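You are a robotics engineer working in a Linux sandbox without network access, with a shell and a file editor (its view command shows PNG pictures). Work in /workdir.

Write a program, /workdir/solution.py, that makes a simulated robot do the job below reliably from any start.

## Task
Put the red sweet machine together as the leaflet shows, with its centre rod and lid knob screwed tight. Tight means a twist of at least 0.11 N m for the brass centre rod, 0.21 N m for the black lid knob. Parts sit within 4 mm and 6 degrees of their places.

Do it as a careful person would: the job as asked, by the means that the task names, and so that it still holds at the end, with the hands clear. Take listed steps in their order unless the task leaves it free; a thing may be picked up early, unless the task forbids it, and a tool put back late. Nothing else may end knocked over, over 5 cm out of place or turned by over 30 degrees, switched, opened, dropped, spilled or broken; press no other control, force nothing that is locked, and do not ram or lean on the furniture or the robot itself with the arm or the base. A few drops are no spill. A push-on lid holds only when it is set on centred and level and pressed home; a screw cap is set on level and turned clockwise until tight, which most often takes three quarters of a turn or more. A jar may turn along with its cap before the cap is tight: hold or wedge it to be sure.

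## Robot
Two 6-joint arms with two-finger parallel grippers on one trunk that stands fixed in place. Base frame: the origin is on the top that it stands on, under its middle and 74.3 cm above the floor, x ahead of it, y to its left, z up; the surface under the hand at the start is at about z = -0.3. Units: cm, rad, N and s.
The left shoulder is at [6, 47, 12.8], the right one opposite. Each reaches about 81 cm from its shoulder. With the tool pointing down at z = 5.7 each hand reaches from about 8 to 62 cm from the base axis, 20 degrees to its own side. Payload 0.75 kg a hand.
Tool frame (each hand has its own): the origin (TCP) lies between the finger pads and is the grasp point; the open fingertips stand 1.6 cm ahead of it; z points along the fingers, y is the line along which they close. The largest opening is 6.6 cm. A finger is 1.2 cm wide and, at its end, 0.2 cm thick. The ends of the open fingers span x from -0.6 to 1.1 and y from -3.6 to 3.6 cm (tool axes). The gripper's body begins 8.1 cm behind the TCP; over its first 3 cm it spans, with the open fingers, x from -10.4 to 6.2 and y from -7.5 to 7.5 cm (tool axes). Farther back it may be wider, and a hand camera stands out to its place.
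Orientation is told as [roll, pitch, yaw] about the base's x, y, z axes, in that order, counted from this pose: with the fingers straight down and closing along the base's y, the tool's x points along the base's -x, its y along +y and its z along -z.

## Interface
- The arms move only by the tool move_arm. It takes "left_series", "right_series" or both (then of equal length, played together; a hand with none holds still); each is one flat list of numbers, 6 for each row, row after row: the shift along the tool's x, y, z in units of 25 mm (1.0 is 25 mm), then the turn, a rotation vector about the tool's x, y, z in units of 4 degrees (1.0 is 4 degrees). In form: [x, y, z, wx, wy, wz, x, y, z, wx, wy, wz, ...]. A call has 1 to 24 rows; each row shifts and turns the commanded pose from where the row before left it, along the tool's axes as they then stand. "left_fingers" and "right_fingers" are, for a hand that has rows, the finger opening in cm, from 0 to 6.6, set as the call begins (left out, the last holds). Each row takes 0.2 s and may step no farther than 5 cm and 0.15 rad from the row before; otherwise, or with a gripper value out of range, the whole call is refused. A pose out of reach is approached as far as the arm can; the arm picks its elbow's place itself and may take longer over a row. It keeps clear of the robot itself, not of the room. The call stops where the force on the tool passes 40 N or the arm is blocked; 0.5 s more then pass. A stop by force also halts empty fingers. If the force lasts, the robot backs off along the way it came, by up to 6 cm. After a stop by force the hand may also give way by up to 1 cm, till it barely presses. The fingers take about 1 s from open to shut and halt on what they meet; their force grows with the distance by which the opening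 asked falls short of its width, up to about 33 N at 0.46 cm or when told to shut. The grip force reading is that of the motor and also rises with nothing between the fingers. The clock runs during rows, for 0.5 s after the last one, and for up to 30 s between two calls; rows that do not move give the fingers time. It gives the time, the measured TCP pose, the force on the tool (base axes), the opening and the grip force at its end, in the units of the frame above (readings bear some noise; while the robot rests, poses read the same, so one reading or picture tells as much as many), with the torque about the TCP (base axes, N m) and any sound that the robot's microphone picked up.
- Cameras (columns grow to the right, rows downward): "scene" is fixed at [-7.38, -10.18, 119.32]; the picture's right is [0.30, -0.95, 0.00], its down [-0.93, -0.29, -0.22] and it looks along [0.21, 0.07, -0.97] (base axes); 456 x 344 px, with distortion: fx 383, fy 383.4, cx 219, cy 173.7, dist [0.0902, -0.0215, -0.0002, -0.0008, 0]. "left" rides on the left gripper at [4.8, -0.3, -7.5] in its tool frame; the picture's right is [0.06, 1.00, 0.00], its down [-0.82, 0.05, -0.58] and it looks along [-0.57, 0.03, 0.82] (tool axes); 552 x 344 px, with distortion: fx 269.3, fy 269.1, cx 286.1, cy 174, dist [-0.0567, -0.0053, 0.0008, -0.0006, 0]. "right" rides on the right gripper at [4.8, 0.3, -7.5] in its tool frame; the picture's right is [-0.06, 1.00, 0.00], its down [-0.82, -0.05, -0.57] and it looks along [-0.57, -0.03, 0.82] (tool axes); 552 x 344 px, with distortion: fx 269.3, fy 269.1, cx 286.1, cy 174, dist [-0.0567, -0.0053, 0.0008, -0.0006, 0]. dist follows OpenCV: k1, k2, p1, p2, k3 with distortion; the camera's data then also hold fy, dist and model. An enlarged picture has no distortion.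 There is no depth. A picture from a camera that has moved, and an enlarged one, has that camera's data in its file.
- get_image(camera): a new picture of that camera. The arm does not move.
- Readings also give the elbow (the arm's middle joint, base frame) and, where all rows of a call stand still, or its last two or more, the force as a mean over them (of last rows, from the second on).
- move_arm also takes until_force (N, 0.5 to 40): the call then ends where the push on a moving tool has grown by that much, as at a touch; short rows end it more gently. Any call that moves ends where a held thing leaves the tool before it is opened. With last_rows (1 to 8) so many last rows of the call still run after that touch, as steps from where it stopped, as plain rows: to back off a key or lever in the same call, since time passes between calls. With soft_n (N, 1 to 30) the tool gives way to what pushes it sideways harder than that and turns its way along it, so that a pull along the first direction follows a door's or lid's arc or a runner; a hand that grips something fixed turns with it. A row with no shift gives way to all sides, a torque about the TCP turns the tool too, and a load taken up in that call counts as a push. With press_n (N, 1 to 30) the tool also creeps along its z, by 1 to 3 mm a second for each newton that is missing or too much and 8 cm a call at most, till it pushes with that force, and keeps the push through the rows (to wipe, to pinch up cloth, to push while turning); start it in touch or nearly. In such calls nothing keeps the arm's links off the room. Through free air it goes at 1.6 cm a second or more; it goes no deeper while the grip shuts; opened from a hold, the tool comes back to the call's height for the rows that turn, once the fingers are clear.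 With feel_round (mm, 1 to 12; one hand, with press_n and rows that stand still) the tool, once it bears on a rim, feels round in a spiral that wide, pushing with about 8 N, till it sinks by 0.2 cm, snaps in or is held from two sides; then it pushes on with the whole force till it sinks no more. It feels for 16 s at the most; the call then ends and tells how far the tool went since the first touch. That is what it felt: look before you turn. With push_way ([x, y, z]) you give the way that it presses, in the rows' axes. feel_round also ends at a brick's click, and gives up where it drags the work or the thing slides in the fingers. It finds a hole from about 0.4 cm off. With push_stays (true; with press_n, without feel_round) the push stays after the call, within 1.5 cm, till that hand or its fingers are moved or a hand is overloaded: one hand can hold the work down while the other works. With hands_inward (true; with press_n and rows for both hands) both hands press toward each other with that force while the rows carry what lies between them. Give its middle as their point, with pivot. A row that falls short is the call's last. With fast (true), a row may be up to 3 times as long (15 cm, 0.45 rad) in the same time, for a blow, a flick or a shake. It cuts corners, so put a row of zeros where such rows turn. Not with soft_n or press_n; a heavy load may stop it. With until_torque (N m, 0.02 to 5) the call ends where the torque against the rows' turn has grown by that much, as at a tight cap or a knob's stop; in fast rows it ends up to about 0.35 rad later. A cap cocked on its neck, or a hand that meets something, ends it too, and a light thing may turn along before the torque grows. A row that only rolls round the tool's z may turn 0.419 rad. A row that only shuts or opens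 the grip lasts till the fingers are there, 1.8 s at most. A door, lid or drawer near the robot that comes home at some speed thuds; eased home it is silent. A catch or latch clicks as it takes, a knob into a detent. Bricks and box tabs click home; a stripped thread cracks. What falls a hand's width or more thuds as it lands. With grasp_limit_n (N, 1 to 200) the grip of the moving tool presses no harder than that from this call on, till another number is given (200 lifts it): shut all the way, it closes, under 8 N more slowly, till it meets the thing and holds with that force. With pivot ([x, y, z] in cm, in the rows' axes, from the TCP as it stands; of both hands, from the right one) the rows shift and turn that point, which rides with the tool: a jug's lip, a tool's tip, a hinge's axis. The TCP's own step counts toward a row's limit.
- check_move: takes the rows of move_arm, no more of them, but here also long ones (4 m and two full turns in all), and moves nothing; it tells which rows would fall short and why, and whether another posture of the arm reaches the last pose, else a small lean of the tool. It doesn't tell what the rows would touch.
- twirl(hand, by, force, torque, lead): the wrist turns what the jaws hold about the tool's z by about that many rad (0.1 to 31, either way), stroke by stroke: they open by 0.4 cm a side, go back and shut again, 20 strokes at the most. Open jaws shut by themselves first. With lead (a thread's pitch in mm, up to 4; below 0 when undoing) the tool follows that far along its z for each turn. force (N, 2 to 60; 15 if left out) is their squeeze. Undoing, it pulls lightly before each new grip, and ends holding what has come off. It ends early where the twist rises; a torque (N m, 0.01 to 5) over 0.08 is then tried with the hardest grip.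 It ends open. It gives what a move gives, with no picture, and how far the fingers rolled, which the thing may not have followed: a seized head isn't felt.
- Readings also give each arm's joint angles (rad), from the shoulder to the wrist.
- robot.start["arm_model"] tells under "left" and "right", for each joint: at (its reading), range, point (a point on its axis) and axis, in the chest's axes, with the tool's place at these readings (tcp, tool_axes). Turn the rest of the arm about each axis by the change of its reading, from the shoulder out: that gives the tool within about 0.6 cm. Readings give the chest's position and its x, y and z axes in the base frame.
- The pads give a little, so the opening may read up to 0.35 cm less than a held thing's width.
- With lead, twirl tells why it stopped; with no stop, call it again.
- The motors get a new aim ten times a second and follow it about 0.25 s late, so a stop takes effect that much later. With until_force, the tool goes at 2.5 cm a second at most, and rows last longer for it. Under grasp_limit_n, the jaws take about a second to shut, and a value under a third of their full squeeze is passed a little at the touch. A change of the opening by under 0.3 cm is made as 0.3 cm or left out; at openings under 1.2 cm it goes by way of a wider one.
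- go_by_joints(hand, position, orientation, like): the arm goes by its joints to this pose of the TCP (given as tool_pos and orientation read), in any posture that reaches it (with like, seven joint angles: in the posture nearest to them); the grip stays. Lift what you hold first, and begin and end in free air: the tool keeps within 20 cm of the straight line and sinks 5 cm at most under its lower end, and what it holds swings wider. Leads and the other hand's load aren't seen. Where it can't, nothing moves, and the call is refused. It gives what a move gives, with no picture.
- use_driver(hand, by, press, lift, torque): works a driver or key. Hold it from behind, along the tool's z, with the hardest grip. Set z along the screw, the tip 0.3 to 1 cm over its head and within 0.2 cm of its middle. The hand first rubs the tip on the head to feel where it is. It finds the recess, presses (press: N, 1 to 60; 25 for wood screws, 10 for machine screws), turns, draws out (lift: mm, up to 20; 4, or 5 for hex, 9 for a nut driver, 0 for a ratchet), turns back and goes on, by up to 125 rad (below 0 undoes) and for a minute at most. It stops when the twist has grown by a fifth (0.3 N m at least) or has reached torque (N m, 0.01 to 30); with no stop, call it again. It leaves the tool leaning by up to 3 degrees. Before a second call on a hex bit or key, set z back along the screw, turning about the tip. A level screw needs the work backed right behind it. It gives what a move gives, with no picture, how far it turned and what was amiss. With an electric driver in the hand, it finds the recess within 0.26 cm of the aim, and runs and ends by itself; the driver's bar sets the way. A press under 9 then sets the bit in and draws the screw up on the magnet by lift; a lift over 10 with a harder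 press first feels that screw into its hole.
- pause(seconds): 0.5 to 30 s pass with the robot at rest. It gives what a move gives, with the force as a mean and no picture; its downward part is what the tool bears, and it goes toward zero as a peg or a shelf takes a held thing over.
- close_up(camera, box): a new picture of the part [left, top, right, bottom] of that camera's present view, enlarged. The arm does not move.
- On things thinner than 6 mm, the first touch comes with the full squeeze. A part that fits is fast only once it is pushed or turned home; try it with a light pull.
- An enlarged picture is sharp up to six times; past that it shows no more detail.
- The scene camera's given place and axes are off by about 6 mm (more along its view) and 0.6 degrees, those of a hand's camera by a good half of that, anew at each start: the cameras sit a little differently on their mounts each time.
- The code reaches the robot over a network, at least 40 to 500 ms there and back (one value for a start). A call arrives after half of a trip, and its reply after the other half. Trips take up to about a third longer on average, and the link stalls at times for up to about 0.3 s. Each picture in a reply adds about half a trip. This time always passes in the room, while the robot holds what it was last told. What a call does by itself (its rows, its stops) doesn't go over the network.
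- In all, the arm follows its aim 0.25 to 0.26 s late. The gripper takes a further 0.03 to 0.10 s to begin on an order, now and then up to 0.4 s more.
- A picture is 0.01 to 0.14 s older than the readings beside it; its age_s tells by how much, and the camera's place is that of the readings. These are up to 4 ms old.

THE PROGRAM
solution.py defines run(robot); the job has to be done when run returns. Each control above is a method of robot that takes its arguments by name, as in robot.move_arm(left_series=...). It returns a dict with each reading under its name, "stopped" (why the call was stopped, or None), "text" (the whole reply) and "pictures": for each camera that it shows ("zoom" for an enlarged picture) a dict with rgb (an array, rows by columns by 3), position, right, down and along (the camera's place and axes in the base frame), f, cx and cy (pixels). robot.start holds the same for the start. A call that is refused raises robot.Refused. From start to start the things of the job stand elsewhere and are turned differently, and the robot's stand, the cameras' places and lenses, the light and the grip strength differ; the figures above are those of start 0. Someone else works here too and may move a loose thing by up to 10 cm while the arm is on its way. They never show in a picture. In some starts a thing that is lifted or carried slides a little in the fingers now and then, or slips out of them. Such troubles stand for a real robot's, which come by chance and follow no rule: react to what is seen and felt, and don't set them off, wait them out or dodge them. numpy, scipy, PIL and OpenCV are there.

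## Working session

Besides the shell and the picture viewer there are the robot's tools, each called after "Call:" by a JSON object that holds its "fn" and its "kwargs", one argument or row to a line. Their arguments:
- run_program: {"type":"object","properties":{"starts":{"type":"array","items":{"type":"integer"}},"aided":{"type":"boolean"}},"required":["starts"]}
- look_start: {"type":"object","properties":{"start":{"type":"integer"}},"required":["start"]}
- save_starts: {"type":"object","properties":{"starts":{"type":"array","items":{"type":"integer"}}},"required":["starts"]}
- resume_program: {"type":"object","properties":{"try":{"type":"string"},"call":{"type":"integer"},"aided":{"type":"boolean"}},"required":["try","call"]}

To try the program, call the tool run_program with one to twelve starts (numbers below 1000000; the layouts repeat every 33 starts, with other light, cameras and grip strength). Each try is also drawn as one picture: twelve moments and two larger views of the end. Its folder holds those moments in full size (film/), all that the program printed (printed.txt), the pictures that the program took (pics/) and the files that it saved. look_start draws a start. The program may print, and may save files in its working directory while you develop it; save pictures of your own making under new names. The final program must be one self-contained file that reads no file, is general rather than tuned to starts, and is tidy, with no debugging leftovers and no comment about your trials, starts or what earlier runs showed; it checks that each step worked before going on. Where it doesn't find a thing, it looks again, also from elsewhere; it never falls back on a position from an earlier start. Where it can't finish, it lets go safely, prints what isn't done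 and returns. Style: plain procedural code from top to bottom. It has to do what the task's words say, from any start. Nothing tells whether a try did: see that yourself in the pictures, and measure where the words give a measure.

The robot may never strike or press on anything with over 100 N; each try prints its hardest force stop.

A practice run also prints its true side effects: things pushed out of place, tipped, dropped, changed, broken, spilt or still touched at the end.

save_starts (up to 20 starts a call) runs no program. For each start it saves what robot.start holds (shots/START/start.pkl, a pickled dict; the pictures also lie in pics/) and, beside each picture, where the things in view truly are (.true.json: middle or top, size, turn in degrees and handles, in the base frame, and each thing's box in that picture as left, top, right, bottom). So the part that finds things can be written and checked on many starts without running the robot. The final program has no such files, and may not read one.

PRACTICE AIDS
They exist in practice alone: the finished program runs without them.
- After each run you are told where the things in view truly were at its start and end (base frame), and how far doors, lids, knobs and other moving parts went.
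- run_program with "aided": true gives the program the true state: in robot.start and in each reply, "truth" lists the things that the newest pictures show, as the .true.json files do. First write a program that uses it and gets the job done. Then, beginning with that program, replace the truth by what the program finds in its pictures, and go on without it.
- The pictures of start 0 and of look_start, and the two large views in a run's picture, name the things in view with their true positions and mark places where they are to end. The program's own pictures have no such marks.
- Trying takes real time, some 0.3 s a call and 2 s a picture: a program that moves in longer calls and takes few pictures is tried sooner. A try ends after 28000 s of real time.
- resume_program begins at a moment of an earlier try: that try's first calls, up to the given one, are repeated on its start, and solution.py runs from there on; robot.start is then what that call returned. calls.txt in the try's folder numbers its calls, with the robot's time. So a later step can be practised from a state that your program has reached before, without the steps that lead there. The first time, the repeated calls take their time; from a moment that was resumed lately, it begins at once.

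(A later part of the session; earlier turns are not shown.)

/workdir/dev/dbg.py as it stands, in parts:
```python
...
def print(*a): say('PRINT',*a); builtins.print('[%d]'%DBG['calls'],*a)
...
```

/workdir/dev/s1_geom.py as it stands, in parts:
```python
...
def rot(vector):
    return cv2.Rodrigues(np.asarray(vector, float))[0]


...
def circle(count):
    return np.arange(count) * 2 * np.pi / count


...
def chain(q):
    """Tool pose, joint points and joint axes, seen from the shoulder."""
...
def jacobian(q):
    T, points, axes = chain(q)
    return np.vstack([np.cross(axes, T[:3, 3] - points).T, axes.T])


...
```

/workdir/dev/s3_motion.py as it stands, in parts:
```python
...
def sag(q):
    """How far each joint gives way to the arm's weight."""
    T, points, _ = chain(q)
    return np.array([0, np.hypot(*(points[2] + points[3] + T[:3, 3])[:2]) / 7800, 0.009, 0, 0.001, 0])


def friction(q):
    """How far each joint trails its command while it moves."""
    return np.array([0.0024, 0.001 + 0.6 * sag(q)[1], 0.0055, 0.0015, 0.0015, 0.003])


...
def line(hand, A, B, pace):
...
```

```bash
cd /workdir/dev; cat > m6.py <<'E'
for f in ('s1_geom','s3_motion'): exec(open(f+'.py').read())
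np.set_printoptions(suppress=True,linewidth=200,precision=2)
img=np.full((1200,1500,3),255,np.uint8); row=0
for s in (7,23,12):
  D=np.loadtxt('../runs/031_start%d/motion.txt'%s)
  for h in (0,1):
    d=D[D[:,1]==h]; cmd,q,q0,way,W=d[:,4:10],d[:,10:16],d[:,16:22],d[:,22:28],d[:,28:34]
    tau=np.array([(jacobian(a)*np.array([.01]*3+[1]*3)[:,None]).T@w for a,w in zip(q,W)])
    def G(a):
        T,P,A=chain(a); out=np.zeros((6,3))
        for k,(p,first) in enumerate(((P[2],2),(P[3],3),(T[:3,3],6))):
            for j in range(first): out[j,k]=np.cross(A[j],p-P[j])[2]*-0.01
        cam=T[:3,3]-T[:3,0]*10
        return np.c_[out,[-0.01*np.cross(A[j],cam-T[:3,3])[2] for j in range(6)]]
    g=np.array([G(a) for a in q]); e=(q-cmd)*1000; print(s,h)
    for j in range(6):
        X=np.c_[tau[:,j],g[:,j],np.ones(len(q))]; c=np.linalg.lstsq(X,e[:,j],rcond=1e-6)[0]
        print('  q%d K=%.0f'%(j+1,1000/c[0]),'grav',c[1:],'res %.2f'%(e[:,j]-X@c).std(),'tau pct',np.percentile(tau[:,j],[3,25,75,97]))
        if j<5:
            x=g[:,j,2] if j else q[:,0]/4; sc=(8,3.5,4,12,12)[j]
            cv2.line(img,(j*300,row*200+130),(j*300+290,row*200+130),(0,0,0))
            for xx,yy,m in zip(x,e[:,j],(q-q0)[:,j]): cv2.circle(img,(int(j*300+(150 if j in(0,3,4) else 10)+xx*350),int(row*200+130-yy*sc)),2,(0,0,255) if m>.002 else (255,0,0) if m<-.002 else (150,150,150),-1)
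    row+=1
cv2.imwrite('../pics/m.png',img)
E
python3 m6.py
```

```text
7 0
  q1 K=860 grav [0.   0.   0.   0.   1.73] res 4.40 tau pct [-1.37 -0.46  0.29  1.82]
  q2 K=-197 grav [ -5.35  55.62  11.3   41.28 -11.07] res 10.58 tau pct [-1.47 -0.67  0.58  1.91]
  q3 K=399 grav [ -0.   -15.9   34.52   2.69   8.99] res 8.84 tau pct [-4.41 -3.29  0.34  3.69]
  q4 K=2683 grav [ 0.   -0.   37.13 20.09 -2.28] res 3.44 tau pct [-0.43 -0.12  0.17  0.42]
  q5 K=-996 grav [ 0.   -0.   -4.97  7.45 -3.24] res 5.74 tau pct [-3.87 -2.71  0.14  3.01]
  q6 K=30 grav [   0.     -0.      0.   -656.16    2.1 ] res 6.00 tau pct [-0.04 -0.02  0.03  0.06]
7 1
  q1 K=3014 grav [0.   0.   0.   0.   2.46] res 4.01 tau pct [-2.28 -0.61  0.4   2.15]
  q2 K=-162 grav [ 295.32 -226.05    3.15   41.82   75.38] res 10.67 tau pct [-1.59 -0.81  0.46  2.05]
  q3 K=380 grav [ -0.    61.41   2.93 -58.22 -15.  ] res 7.43 tau pct [-4.55 -3.52 -0.29  4.07]
  q4 K=314 grav [ 0.    0.   45.95  5.24 -0.09] res 2.90 tau pct [-0.53 -0.22  0.18  0.56]
  q5 K=-1283 grav [-0.   -0.   35.88 33.14  4.11] res 5.64 tau pct [-4.22 -3.32  0.3   3.56]
  q6 K=100 grav [   0.      0.     -0.   3596.95    1.6 ] res 4.46 tau pct [-0.06 -0.02  0.02  0.05]
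23 0
  q1 K=-4183 grav [0.   0.   0.   0.   0.53] res 3.95 tau pct [-1.18 -0.37  0.37  1.59]
  q2 K=-201 grav [-111.05  185.78  -31.6     2.4   -34.06] res 9.67 tau pct [-1.39 -0.63  0.4   1.81]
  q3 K=434 grav [ -0.   -54.    12.22 -32.92  27.11] res 7.00 tau pct [-4.1  -3.16 -0.68  3.35]
  q4 K=805 grav [ 0.   -0.   46.91 18.43 -1.65] res 2.92 tau pct [-0.4  -0.13  0.15  0.42]
  q5 K=-952 grav [ 0.   -0.    1.28 21.37 -3.32] res 4.78 tau pct [-3.66 -2.51  0.14  2.78]
  q6 K=-615 grav [   0.      0.      0.   -394.7     1.04] res 4.10 tau pct [-0.05 -0.02  0.02  0.06]
23 1
  q1 K=10676 grav [0.   0.   0.   0.   1.64] res 2.79 tau pct [-2.51 -0.61  0.69  2.36]
  q2 K=-196 grav [-25.64  57.34  20.53   4.   -12.21] res 11.50 tau pct [-1.54 -0.56  0.52  1.95]
  q3 K=362 grav [ -0.   -52.82  53.74 -10.26  15.43] res 8.67 tau pct [-4.63 -3.33  0.17  4.1 ]
  q4 K=354 grav [-0.    0.   54.08  9.06 -0.09] res 3.07 tau pct [-0.51 -0.19  0.17  0.44]
  q5 K=-1011 grav [ 0.   -0.    0.44 21.71 -5.54] res 5.90 tau pct [-4.16 -2.99  0.35  3.64]
  q6 K=69 grav [    0.       0.      -0.   -1166.13    -0.36] res 5.12 tau pct [-0.05 -0.02  0.02  0.06]
12 0
  q1 K=1807 grav [ 0.    0.    0.    0.   -2.26] res 4.39 tau pct [-1.5  -0.41  0.25  1.58]
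  q2 K=-186 grav [-107.18  111.26   34.65   21.27  -30.32] res 9.81 tau pct [-1.44 -0.64  0.63  1.82]
  q3 K=451 grav [  0.   -67.14   8.71 -30.13  28.69] res 8.10 tau pct [-4.46 -3.46 -0.8   3.71]
  q4 K=512 grav [ 0.   -0.   37.89  0.8   2.87] res 3.42 tau pct [-0.44 -0.14  0.17  0.4 ]
  q5 K=-1119 grav [-0.    0.   22.86 10.32 -0.56] res 6.03 tau pct [-4.05 -2.74 -0.07  3.05]
  q6 K=145 grav [ -0.    0.    0.  434.1   0. ] res 5.87 tau pct [-0.05 -0.02  0.02  0.06]
12 1
  q1 K=1855 grav [ 0.    0.    0.    0.   -0.08] res 3.98 tau pct [-1.5  -0.61  0.42  2.09]
  q2 K=-138 grav [-115.88  141.78   19.22   12.71  -29.84] res 11.34 tau pct [-0.97 -0.43  0.54  1.33]
  q3 K=366 grav [  -0.   -164.14    8.82   -9.53   52.06] res 7.52 tau pct [-3.99 -3.01 -0.18  3.33]
  q4 K=295 grav [-0.    0.   48.37 13.53 -3.02] res 3.42 tau pct [-0.42 -0.14  0.11  0.47]
  q5 K=-707 grav [-0.   -0.   40.92  9.97  0.3 ] res 5.40 tau pct [-3.83 -2.54 -0.07  2.94]
  q6 K=35 grav [  0.    -0.    -0.   466.19  -0.65] res 5.20 tau pct [-0.04 -0.02  0.02  0.05]
```

View /workdir/pics/m.png

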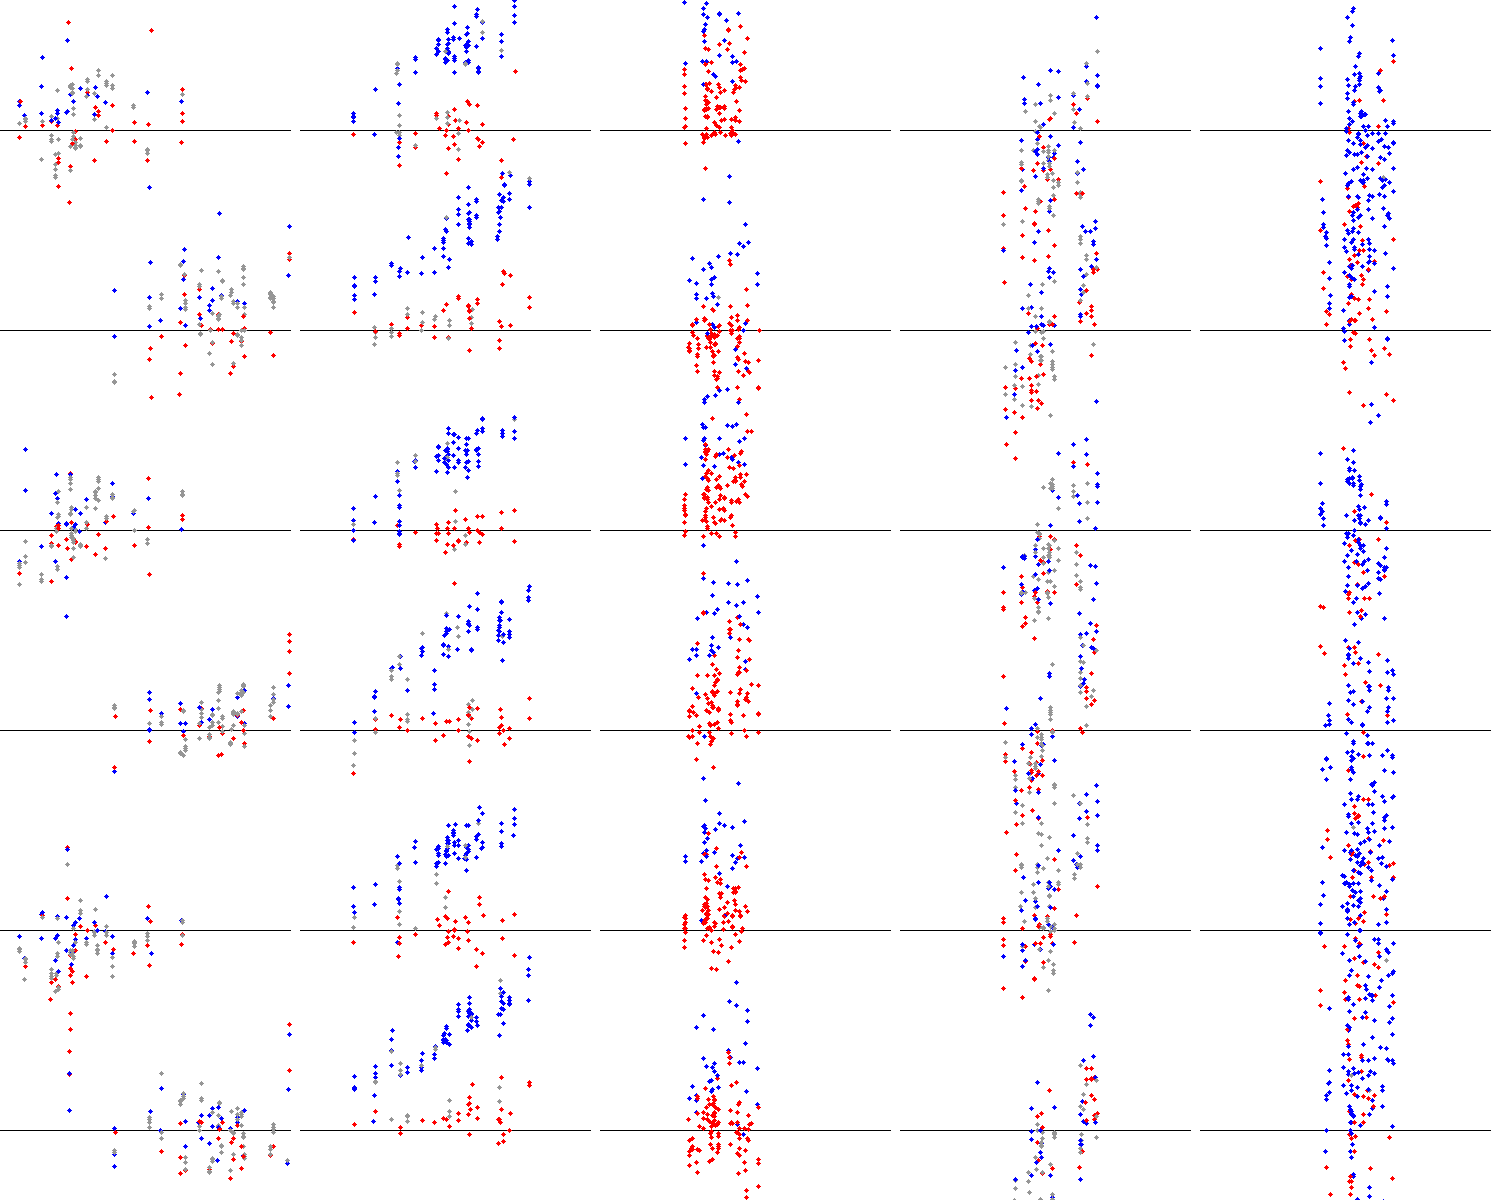

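```bash
cd /workdir/dev && cat > m6.py <<'E'
for f in ('s1_geom','s3_motion'): exec(open(f+'.py').read())
np.set_printoptions(suppress=True,linewidth=200,precision=2)
for s,h in ((7,0),(12,1)):
    D=np.loadtxt('../runs/031_start%d/motion.txt'%s); d=D[D[:,1]==h]; cmd,q,q0,way,W=d[:,4:10],d[:,10:16],d[:,16:22],d[:,22:28],d[:,28:34]
    dz=np.r_[0,np.diff([chain(c)[0][2,3] for c in cmd])]; print(s,h)
    for i in np.where((abs(dz[:-1]+.3)<.01)&(abs(dz[1:]+.3)<.01))[0]:
        R=rot((0,0,q[i,0])); o=[]
        for k in (i-4,i-3,i-2,i-1,i+1):
            e=(chain(q[k])[0][:3,3]-chain(cmd[k])[0][:3,3])@R; o.append('%3d %3d %3d f%3d'%(*np.round(e*10),W[k,2]))
        print('r%2d q3 %.1f |'%(np.hypot(*chain(q[i])[0][:2,3]),q[i,2]),' |'.join(o),' dz',np.round([10*(chain(q[k])[0][2,3]-chain(q[k-1])[0][2,3]) for k in range(i-3,i+2)]))
E
python3 m6.py
```

```text
7 0
r12 q3 2.0 |   0   0   0 f  6 |  0   1  -1 f  5 | -1   1  -4 f -7 |  0   1  -1 f  4 |  0   0   0 f  4  dz [-21.  20.  -5.  -2.  -3.]
r40 q3 0.9 |  -1  -2  -7 f-10 |  5  -1 -12 f  9 |  2  -2  -6 f-10 |  6  -1 -11 f 10 |  5  -1 -11 f 10  dz [-20.  19.  -2.  -2.  -4.]
r38 q3 2.0 |   1   0  -9 f  2 | -1   1  -3 f  3 | -1   1 -14 f -5 | -1   0  -2 f  3 | -1   2  -2 f  3  dz [-22.  22.  -5.  -4.  -2.]
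r45 q3 1.0 |   1   1  -8 f -7 |  5  -1 -11 f  6 |  0   0  -6 f -9 |  5  -1 -11 f  7 |  4  -1 -12 f  8  dz [-18.  20.  -4.  -4.  -3.]
r24 q3 1.7 |   3   0  -6 f  2 | -1   0   1 f  3 |  0   1  -9 f -4 |  2   0  -4 f  3 |  0   0  -5 f  4  dz [-18.  18.  -3.  -4.  -4.]
r41 q3 1.0 |  -2   1  -6 f -8 |  3   0 -12 f  7 |  1   0  -7 f -9 |  5   2 -12 f  8 |  4   2 -12 f  7  dz [-20.  20.  -3.  -3.  -3.]
r25 q3 1.6 |   3   2  -4 f  5 |  0   0  -3 f  6 | -2   1  -5 f -6 | -1   0  -1 f  3 |  0  -1  -4 f  5  dz [-19.  21.  -7.  -3.  -5.]
r39 q3 0.9 |   0  -3  -6 f-10 |  5  -1 -11 f  9 |  1   0  -8 f-11 |  5   0 -12 f  9 |  5   0 -11 f  8  dz [-20.  19.  -3.  -3.  -2.]
r37 q3 1.1 |   6   1  -9 f  3 |  4  -1  -9 f  6 |  0   1  -6 f -8 |  5   1 -10 f  8 |  5   1  -9 f  8  dz [-20.  19.  -5.  -3.  -3.]
r47 q3 0.6 |   0  -1  -6 f -9 |  4  -1 -17 f  9 |  0  -1  -7 f -9 |  5  -1 -16 f  9 |  3   0 -16 f -1  dz [-20.  20.  -3.  -4.  -2.]
r46 q3 0.9 |   5   0 -14 f  9 |  4   1 -14 f  7 |  2   2  -8 f-10 |  7   2 -15 f  8 |  6   2 -14 f  8  dz [-21.  20.  -4.  -3.  -2.]
r58 q3 0.7 |  -1   1  -8 f -6 |  5   1 -22 f  6 |  2   1  -9 f -8 |  5  -1 -22 f  8 |  4  -1 -22 f  8  dz [-21.  20.  -4.  -3.  -3.]
r39 q3 1.4 |   5   2 -10 f  4 |  3   1  -7 f  4 | -2   0  -7 f -6 |  0  -1  -4 f  4 |  0   0  -4 f  4  dz [-18.  17.  -6.  -2.  -5.]
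r49 q3 1.0 |  -1   1  -7 f -7 |  3   2 -15 f  4 | -2   1 -10 f -6 |  3   3 -19 f  6 |  4   2 -17 f  6  dz [-19.  17.  -5.  -1.  -3.]
r46 q3 1.5 |   3   0 -13 f  2 |  0  -2  -3 f  4 |  2  -1 -18 f -5 |  2   0 -13 f  2 |  2  -1 -13 f  1  dz [-21.  22.  -5.  -2.  -4.]
r41 q3 0.8 |   1   0  -6 f-11 |  4   0 -11 f  8 |  0   0  -7 f-11 |  4   0 -12 f 10 |  4   0 -12 f 10  dz [-20.  19.  -4.  -3.  -3.]
r39 q3 1.2 |   3   2 -11 f  4 |  3   2 -10 f  5 | -1   2  -8 f -7 |  3   3 -11 f  4 |  2   2 -11 f  5  dz [-19.  18.  -3.  -3.  -3.]
r42 q3 1.0 |  -1  -2  -7 f -8 |  4  -1 -13 f  7 | -1   1  -7 f -7 | -1   2  -4 f  5 |  0   2  -6 f  5  dz [-20.  21.  -7.  -4.  -3.]
r31 q3 1.5 |   4   0 -10 f  1 |  2  -1  -9 f  3 |  1  -2 -14 f -4 | -1  -3  -3 f  4 |  0  -2  -3 f  2  dz [-19.  20.  -5.  -3.  -3.]
r48 q3 1.0 |  -2  -4  -8 f -6 |  2  -2 -16 f  6 |  0   0  -9 f -8 |  3  -3 -15 f  7 |  3  -1 -16 f  3  dz [-19.  18.  -2.  -4.  -3.]
r25 q3 1.8 |  -1  -2  -7 f  5 | -2   0  -4 f  5 | -1   0  -9 f -6 |  0   0  -4 f  5 | -2   0  -5 f  6  dz [-18.  18.  -3.  -3.  -3.]
r54 q3 0.9 |  -3  -1 -10 f -9 |  4  -1 -19 f  8 | -2   2 -10 f -9 |  4   2 -19 f  9 |  4   1 -20 f  9  dz [-27.  24.  -7.  -3.  -3.]
12 1
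r25 q3 1.6 |  -1  -1  -1 f  4 |  2  -1  -3 f  5 | -1   0  -3 f -5 |  2   1  -2 f  5 |  3   1  -4 f  1  dz [-20.  21.  -3.  -5.  -3.]
r44 q3 0.9 |   0  -1  -4 f -7 |  5  -1 -13 f  5 |  0   1  -5 f -7 |  5   2 -13 f  7 |  5   1 -13 f  4  dz [-21.  21.  -4.  -4.  -2.]
r54 q3 0.9 |   4   1 -19 f  0 |  5  -1 -18 f  0 |  0  -2  -9 f -5 |  6  -2 -19 f  7 |  6  -2 -18 f  7  dz [-26.  19.  -3.  -3.  -2.]
r41 q3 1.0 |   7   2 -12 f  0 |  6   0 -12 f  6 |  1  -2  -8 f -6 |  7  -2 -12 f  6 |  5  -1 -12 f  7  dz [-27.  19.  -2.  -3.  -3.]
r21 q3 2.0 |   1  -3  -2 f  2 |  1  -2  -1 f  2 |  1  -1  -7 f -4 |  2  -2  -2 f  3 |  2  -1  -2 f  2  dz [-21.  20.  -3.  -3.  -3.]
r45 q3 1.0 |  -1  -2  -6 f -5 |  2  -2 -16 f  5 |  0  -3  -7 f -6 |  3  -2 -14 f  5 |  4  -2 -16 f  5  dz [-21.  21.  -2.  -5.  -3.]
r25 q3 1.9 |   5  -1  -6 f  0 |  0   0  -2 f  2 |  2  -1  -9 f -4 |  4  -1  -5 f  2 |  2  -1  -4 f  2  dz [-21.  22.  -3.  -3.  -3.]
r62 q3 0.9 |   0  -1 -15 f -4 |  4   0 -27 f  4 |  0   0 -13 f -5 |  6  -1 -27 f  4 |  4  -1 -27 f  4  dz [-11.  17.  -2.  -4.  -2.]
r46 q3 1.3 |   5   1 -14 f  0 |  4  -1 -12 f  4 |  2  -2  -7 f -6 |  5  -2 -14 f  5 |  5  -2 -15 f  5  dz [-17.  19.  -6.  -4.  -3.]
r55 q3 0.8 |   2   0 -10 f -7 |  8  -1 -21 f  7 |  2  -2 -10 f -8 |  8  -3 -21 f  2 |  8  -3 -21 f  3  dz [-21.  20.  -3.  -2.  -4.]
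r27 q3 1.7 |   3   0  -5 f  3 |  2  -1  -5 f  4 | -1  -1  -5 f -4 |  0  -1  -3 f  3 |  0  -1  -2 f  4  dz [-20.  20.  -5.  -2.  -3.]
r57 q3 0.7 |  -1  -3 -12 f -8 |  6  -2 -23 f  8 |  1  -3 -13 f -7 |  7  -1 -22 f  9 |  7  -1 -23 f  8  dz [-18.  16.   1.  -4.  -3.]
r48 q3 0.8 |   2  -1  -8 f -1 |  5  -1 -19 f  6 |  0   0  -9 f -7 |  4   0 -17 f  8 |  4   0 -17 f  5  dz [-21.  20.  -2.  -4.  -3.]
r38 q3 1.0 |   7  -2 -12 f  2 |  5  -1 -12 f  7 |  0  -2  -6 f -8 |  5  -2 -11 f  8 |  5  -1 -12 f  5  dz [-20.  22.  -4.  -2.  -5.]
r40 q3 1.4 |   4   1 -10 f  5 |  4  -1 -11 f  5 | -1   0  -7 f -6 |  1   1  -5 f  1 |  0   0  -4 f  2  dz [-21.  21.  -8.  -2.  -3.]
r56 q3 0.7 |   0  -2 -10 f -6 |  6   0 -21 f  8 |  1   1 -10 f -2 |  6   1 -21 f  8 |  7   1 -22 f  8  dz [-17.  17.  -1.  -4.  -3.]
r31 q3 1.6 |   4   0  -6 f  1 |  2   0  -7 f  4 | -1  -1  -4 f -4 |  2  -2  -5 f  4 |  2  -1  -5 f  3  dz [-22.  23.  -5.  -5.  -1.]
r45 q3 0.8 |  -1  -2  -8 f -6 |  4  -1 -17 f  5 |  1  -2  -8 f -6 |  4  -2 -17 f  6 |  3  -2 -16 f  7  dz [-20.  21.  -4.  -3.  -2.]
r36 q3 1.7 |   3   1 -11 f  3 |  1   1  -8 f  4 | -2   1  -7 f -4 |  3   1  -8 f  3 |  2   1  -7 f  4  dz [-16.  19.  -4.  -2.  -3.]
r47 q3 0.9 |   2   0  -7 f -4 |  7   0 -17 f  5 |  1   1  -8 f -7 |  8   2 -17 f  5 |  6   1 -16 f  6  dz [-21.  21.  -3.  -2.  -3.]
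r17 q3 2.0 |   3   1  -2 f  3 |  2   2  -2 f  5 |  1   2  -5 f -6 |  2   2   0 f  5 |  1   0  -1 f  4  dz [-19.  21.  -4.  -4.  -2.]
r55 q3 0.8 |  -1  -1 -10 f -5 |  5  -2 -21 f  5 |  0  -2  -9 f -7 |  1  -1  -9 f  2 |  2  -1 -14 f  4  dz [-14.  16. -11.  -5.  -6.]
```

```bash
cd /workdir/dev && cat > m6.py <<'E'
for f in ('s1_geom','s3_motion'): exec(open(f+'.py').read())
np.set_printoptions(suppress=True,linewidth=200,precision=2)
def lever(a):
    T,P,A=chain(a); L=lambda j,p:-np.cross(A[j],p-P[j])[2]/100
    t=T[:3,3]; return np.array([0,L(1,P[2])+L(1,P[3])+L(1,t),L(2,P[3])+L(2,t),L(3,t),L(4,t),0])
for s in (7,23,12):
  for h in (0,1):
    D=np.loadtxt('../runs/031_start%d/motion.txt'%s); d=D[D[:,1]==h]; cmd,q,q0,way=d[:,4:10],d[:,10:16],d[:,16:22],d[:,22:28]
    dz=np.r_[0,np.diff([chain(c)[0][2,3] for c in cmd])]; X=[];Y=[];old=[];kk=[]
    for i in np.where((abs(dz[:-1]+.3)<.01)&(abs(dz[1:]+.3)<.01))[0]:
        for k in (i-4,i-3,i-2):
            if min(abs(q[k]-q0[k])[1:3])<.008: continue
            g=lever(q[k]); w=way[k]; J=jacobian(q[k])*np.array([1]*3+[15]*3)[:,None]; J[:3]=rot((0,0,-q[k,0]))@J[:3]; I=np.eye(6)
            B=np.c_[I[1]*g[1],I[1]*g[1]*w[1],I[2]*g[2],I[2]*abs(g[2])*w[2],I[3]*g[3],I[4]*g[4],I[4]*w[4],I[0]*w[0]]
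            X.append(J@B/1000); Y.append(J@(q[k]-cmd[k])); old.append(J@(q[k]-cmd[k]-sag(q[k])+w*friction(q[k]))); kk.append(k-i)
    X,Y,old,kk=map(np.array,(X,Y,old,kk)); m=kk>-4
    c=np.linalg.lstsq(np.vstack(X[m]),Y[m].ravel())[0]; r=Y-X@c
    print(s,h,c,'res',np.sqrt((r[m]**2).mean(0))[:3],'old',np.sqrt((old[m]**2).mean(0))[:3],'travel',np.sqrt((r[~m]**2).mean(0))[:3],abs(r[:,2]).max().round(2))
    if s==12: print(np.round(r[m][:,2]*10).astype(int),np.round(r[~m][:,2]*10).astype(int))
E
python3 m6.py
```

```text
7 0 [ 15.69 -11.28  16.39 -12.4   54.09  17.57  -3.01  -1.66] res [0.09 0.06 0.1 ] old [0.1  0.09 0.22] travel [0.11 0.09 0.12] 0.33
7 1 [ 15.95 -11.75  12.26 -13.07  57.27  21.22  -2.27  -2.79] res [0.07 0.12 0.08] old [0.12 0.13 0.18] travel [0.12 0.14 0.1 ] 0.28
23 0 [ 15.28 -11.61  16.88 -10.82  46.92  19.88  -2.42  -2.42] res [0.07 0.08 0.09] old [0.06 0.09 0.22] travel [0.09 0.13 0.11] 0.26
23 1 [ 18.13 -12.19  17.78 -12.58  61.96   7.91  -2.13  -1.36] res [0.08 0.11 0.1 ] old [0.14 0.13 0.4 ] travel [0.12 0.1  0.14] 0.29
12 0 [ 15.48 -12.09  15.74 -12.29  56.19  41.25  -2.87  -1.3 ] res [0.08 0.1  0.12] old [0.1  0.13 0.22] travel [0.11 0.1  0.11] 0.26
[ 2  0 -1 -1  1  0 -1  0 -1 -1 -1 -1 -1 -1  0 -1 -2 -1 -2  1 -1 -1  0 -1  1  0 -1  2  0  2  0  3  1  1  1  1  1  0  1] [ 1  0  0  0 -1 -3 -1  0 -2 -2 -2  2  0  1  0  0 -1  1  0  2  2  1]
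12 1 [ 18.69 -11.08  11.12  -7.19  56.25  41.27  -1.2   -1.35] res [0.07 0.11 0.11] old [0.13 0.13 0.34] travel [0.13 0.1  0.16] 0.46
[ 1  1  2  2  2  1  0 -2  1  0  0  0  0  2  1  0  0 -1 -2 -2 -2 -2 -1  0  0  1  0  0  1 -1 -1 -1  0  0 -1  1  0] [ 1  2  5  2  1  1 -1 -2  0  1  0 -1 -1 -2  0  0  1 -1 -3  1 -1  0]
```

```bash
cd /workdir && ls && ls dev && wc -l dev/s[0-9]_*.py
```

```text
dev
pics
runs
shots
solution.py
start0
a.py
aided.py
build.py
c1.py
cal_off.pkl
dbg.py
e1.py
e2.py
e3.py
e4.py
e5.py
e6.py
e7.py
e8.py
e9.py
e_lib.py
kin.py
m1.py
m2.py
m3.py
m4.py
m5.py
m6.py
mock.py
mont.py
off7.py
p1.py
s1_geom.py
s2_plan.py
s3_motion.py
s4_vision.py
s5_calib.py
s6_find.py
s7_job.py
s8_screw.py
s9_main.py
t1.py
t2.py
t3.py
t4.py
truth.py
vis0.py
  305 dev/s1_geom.py
  253 dev/s2_plan.py
  188 dev/s3_motion.py
  284 dev/s4_vision.py
  131 dev/s5_calib.py
   29 dev/s6_find.py
  209 dev/s7_job.py
   71 dev/s8_screw.py
   64 dev/s9_main.py
 1534 total
```

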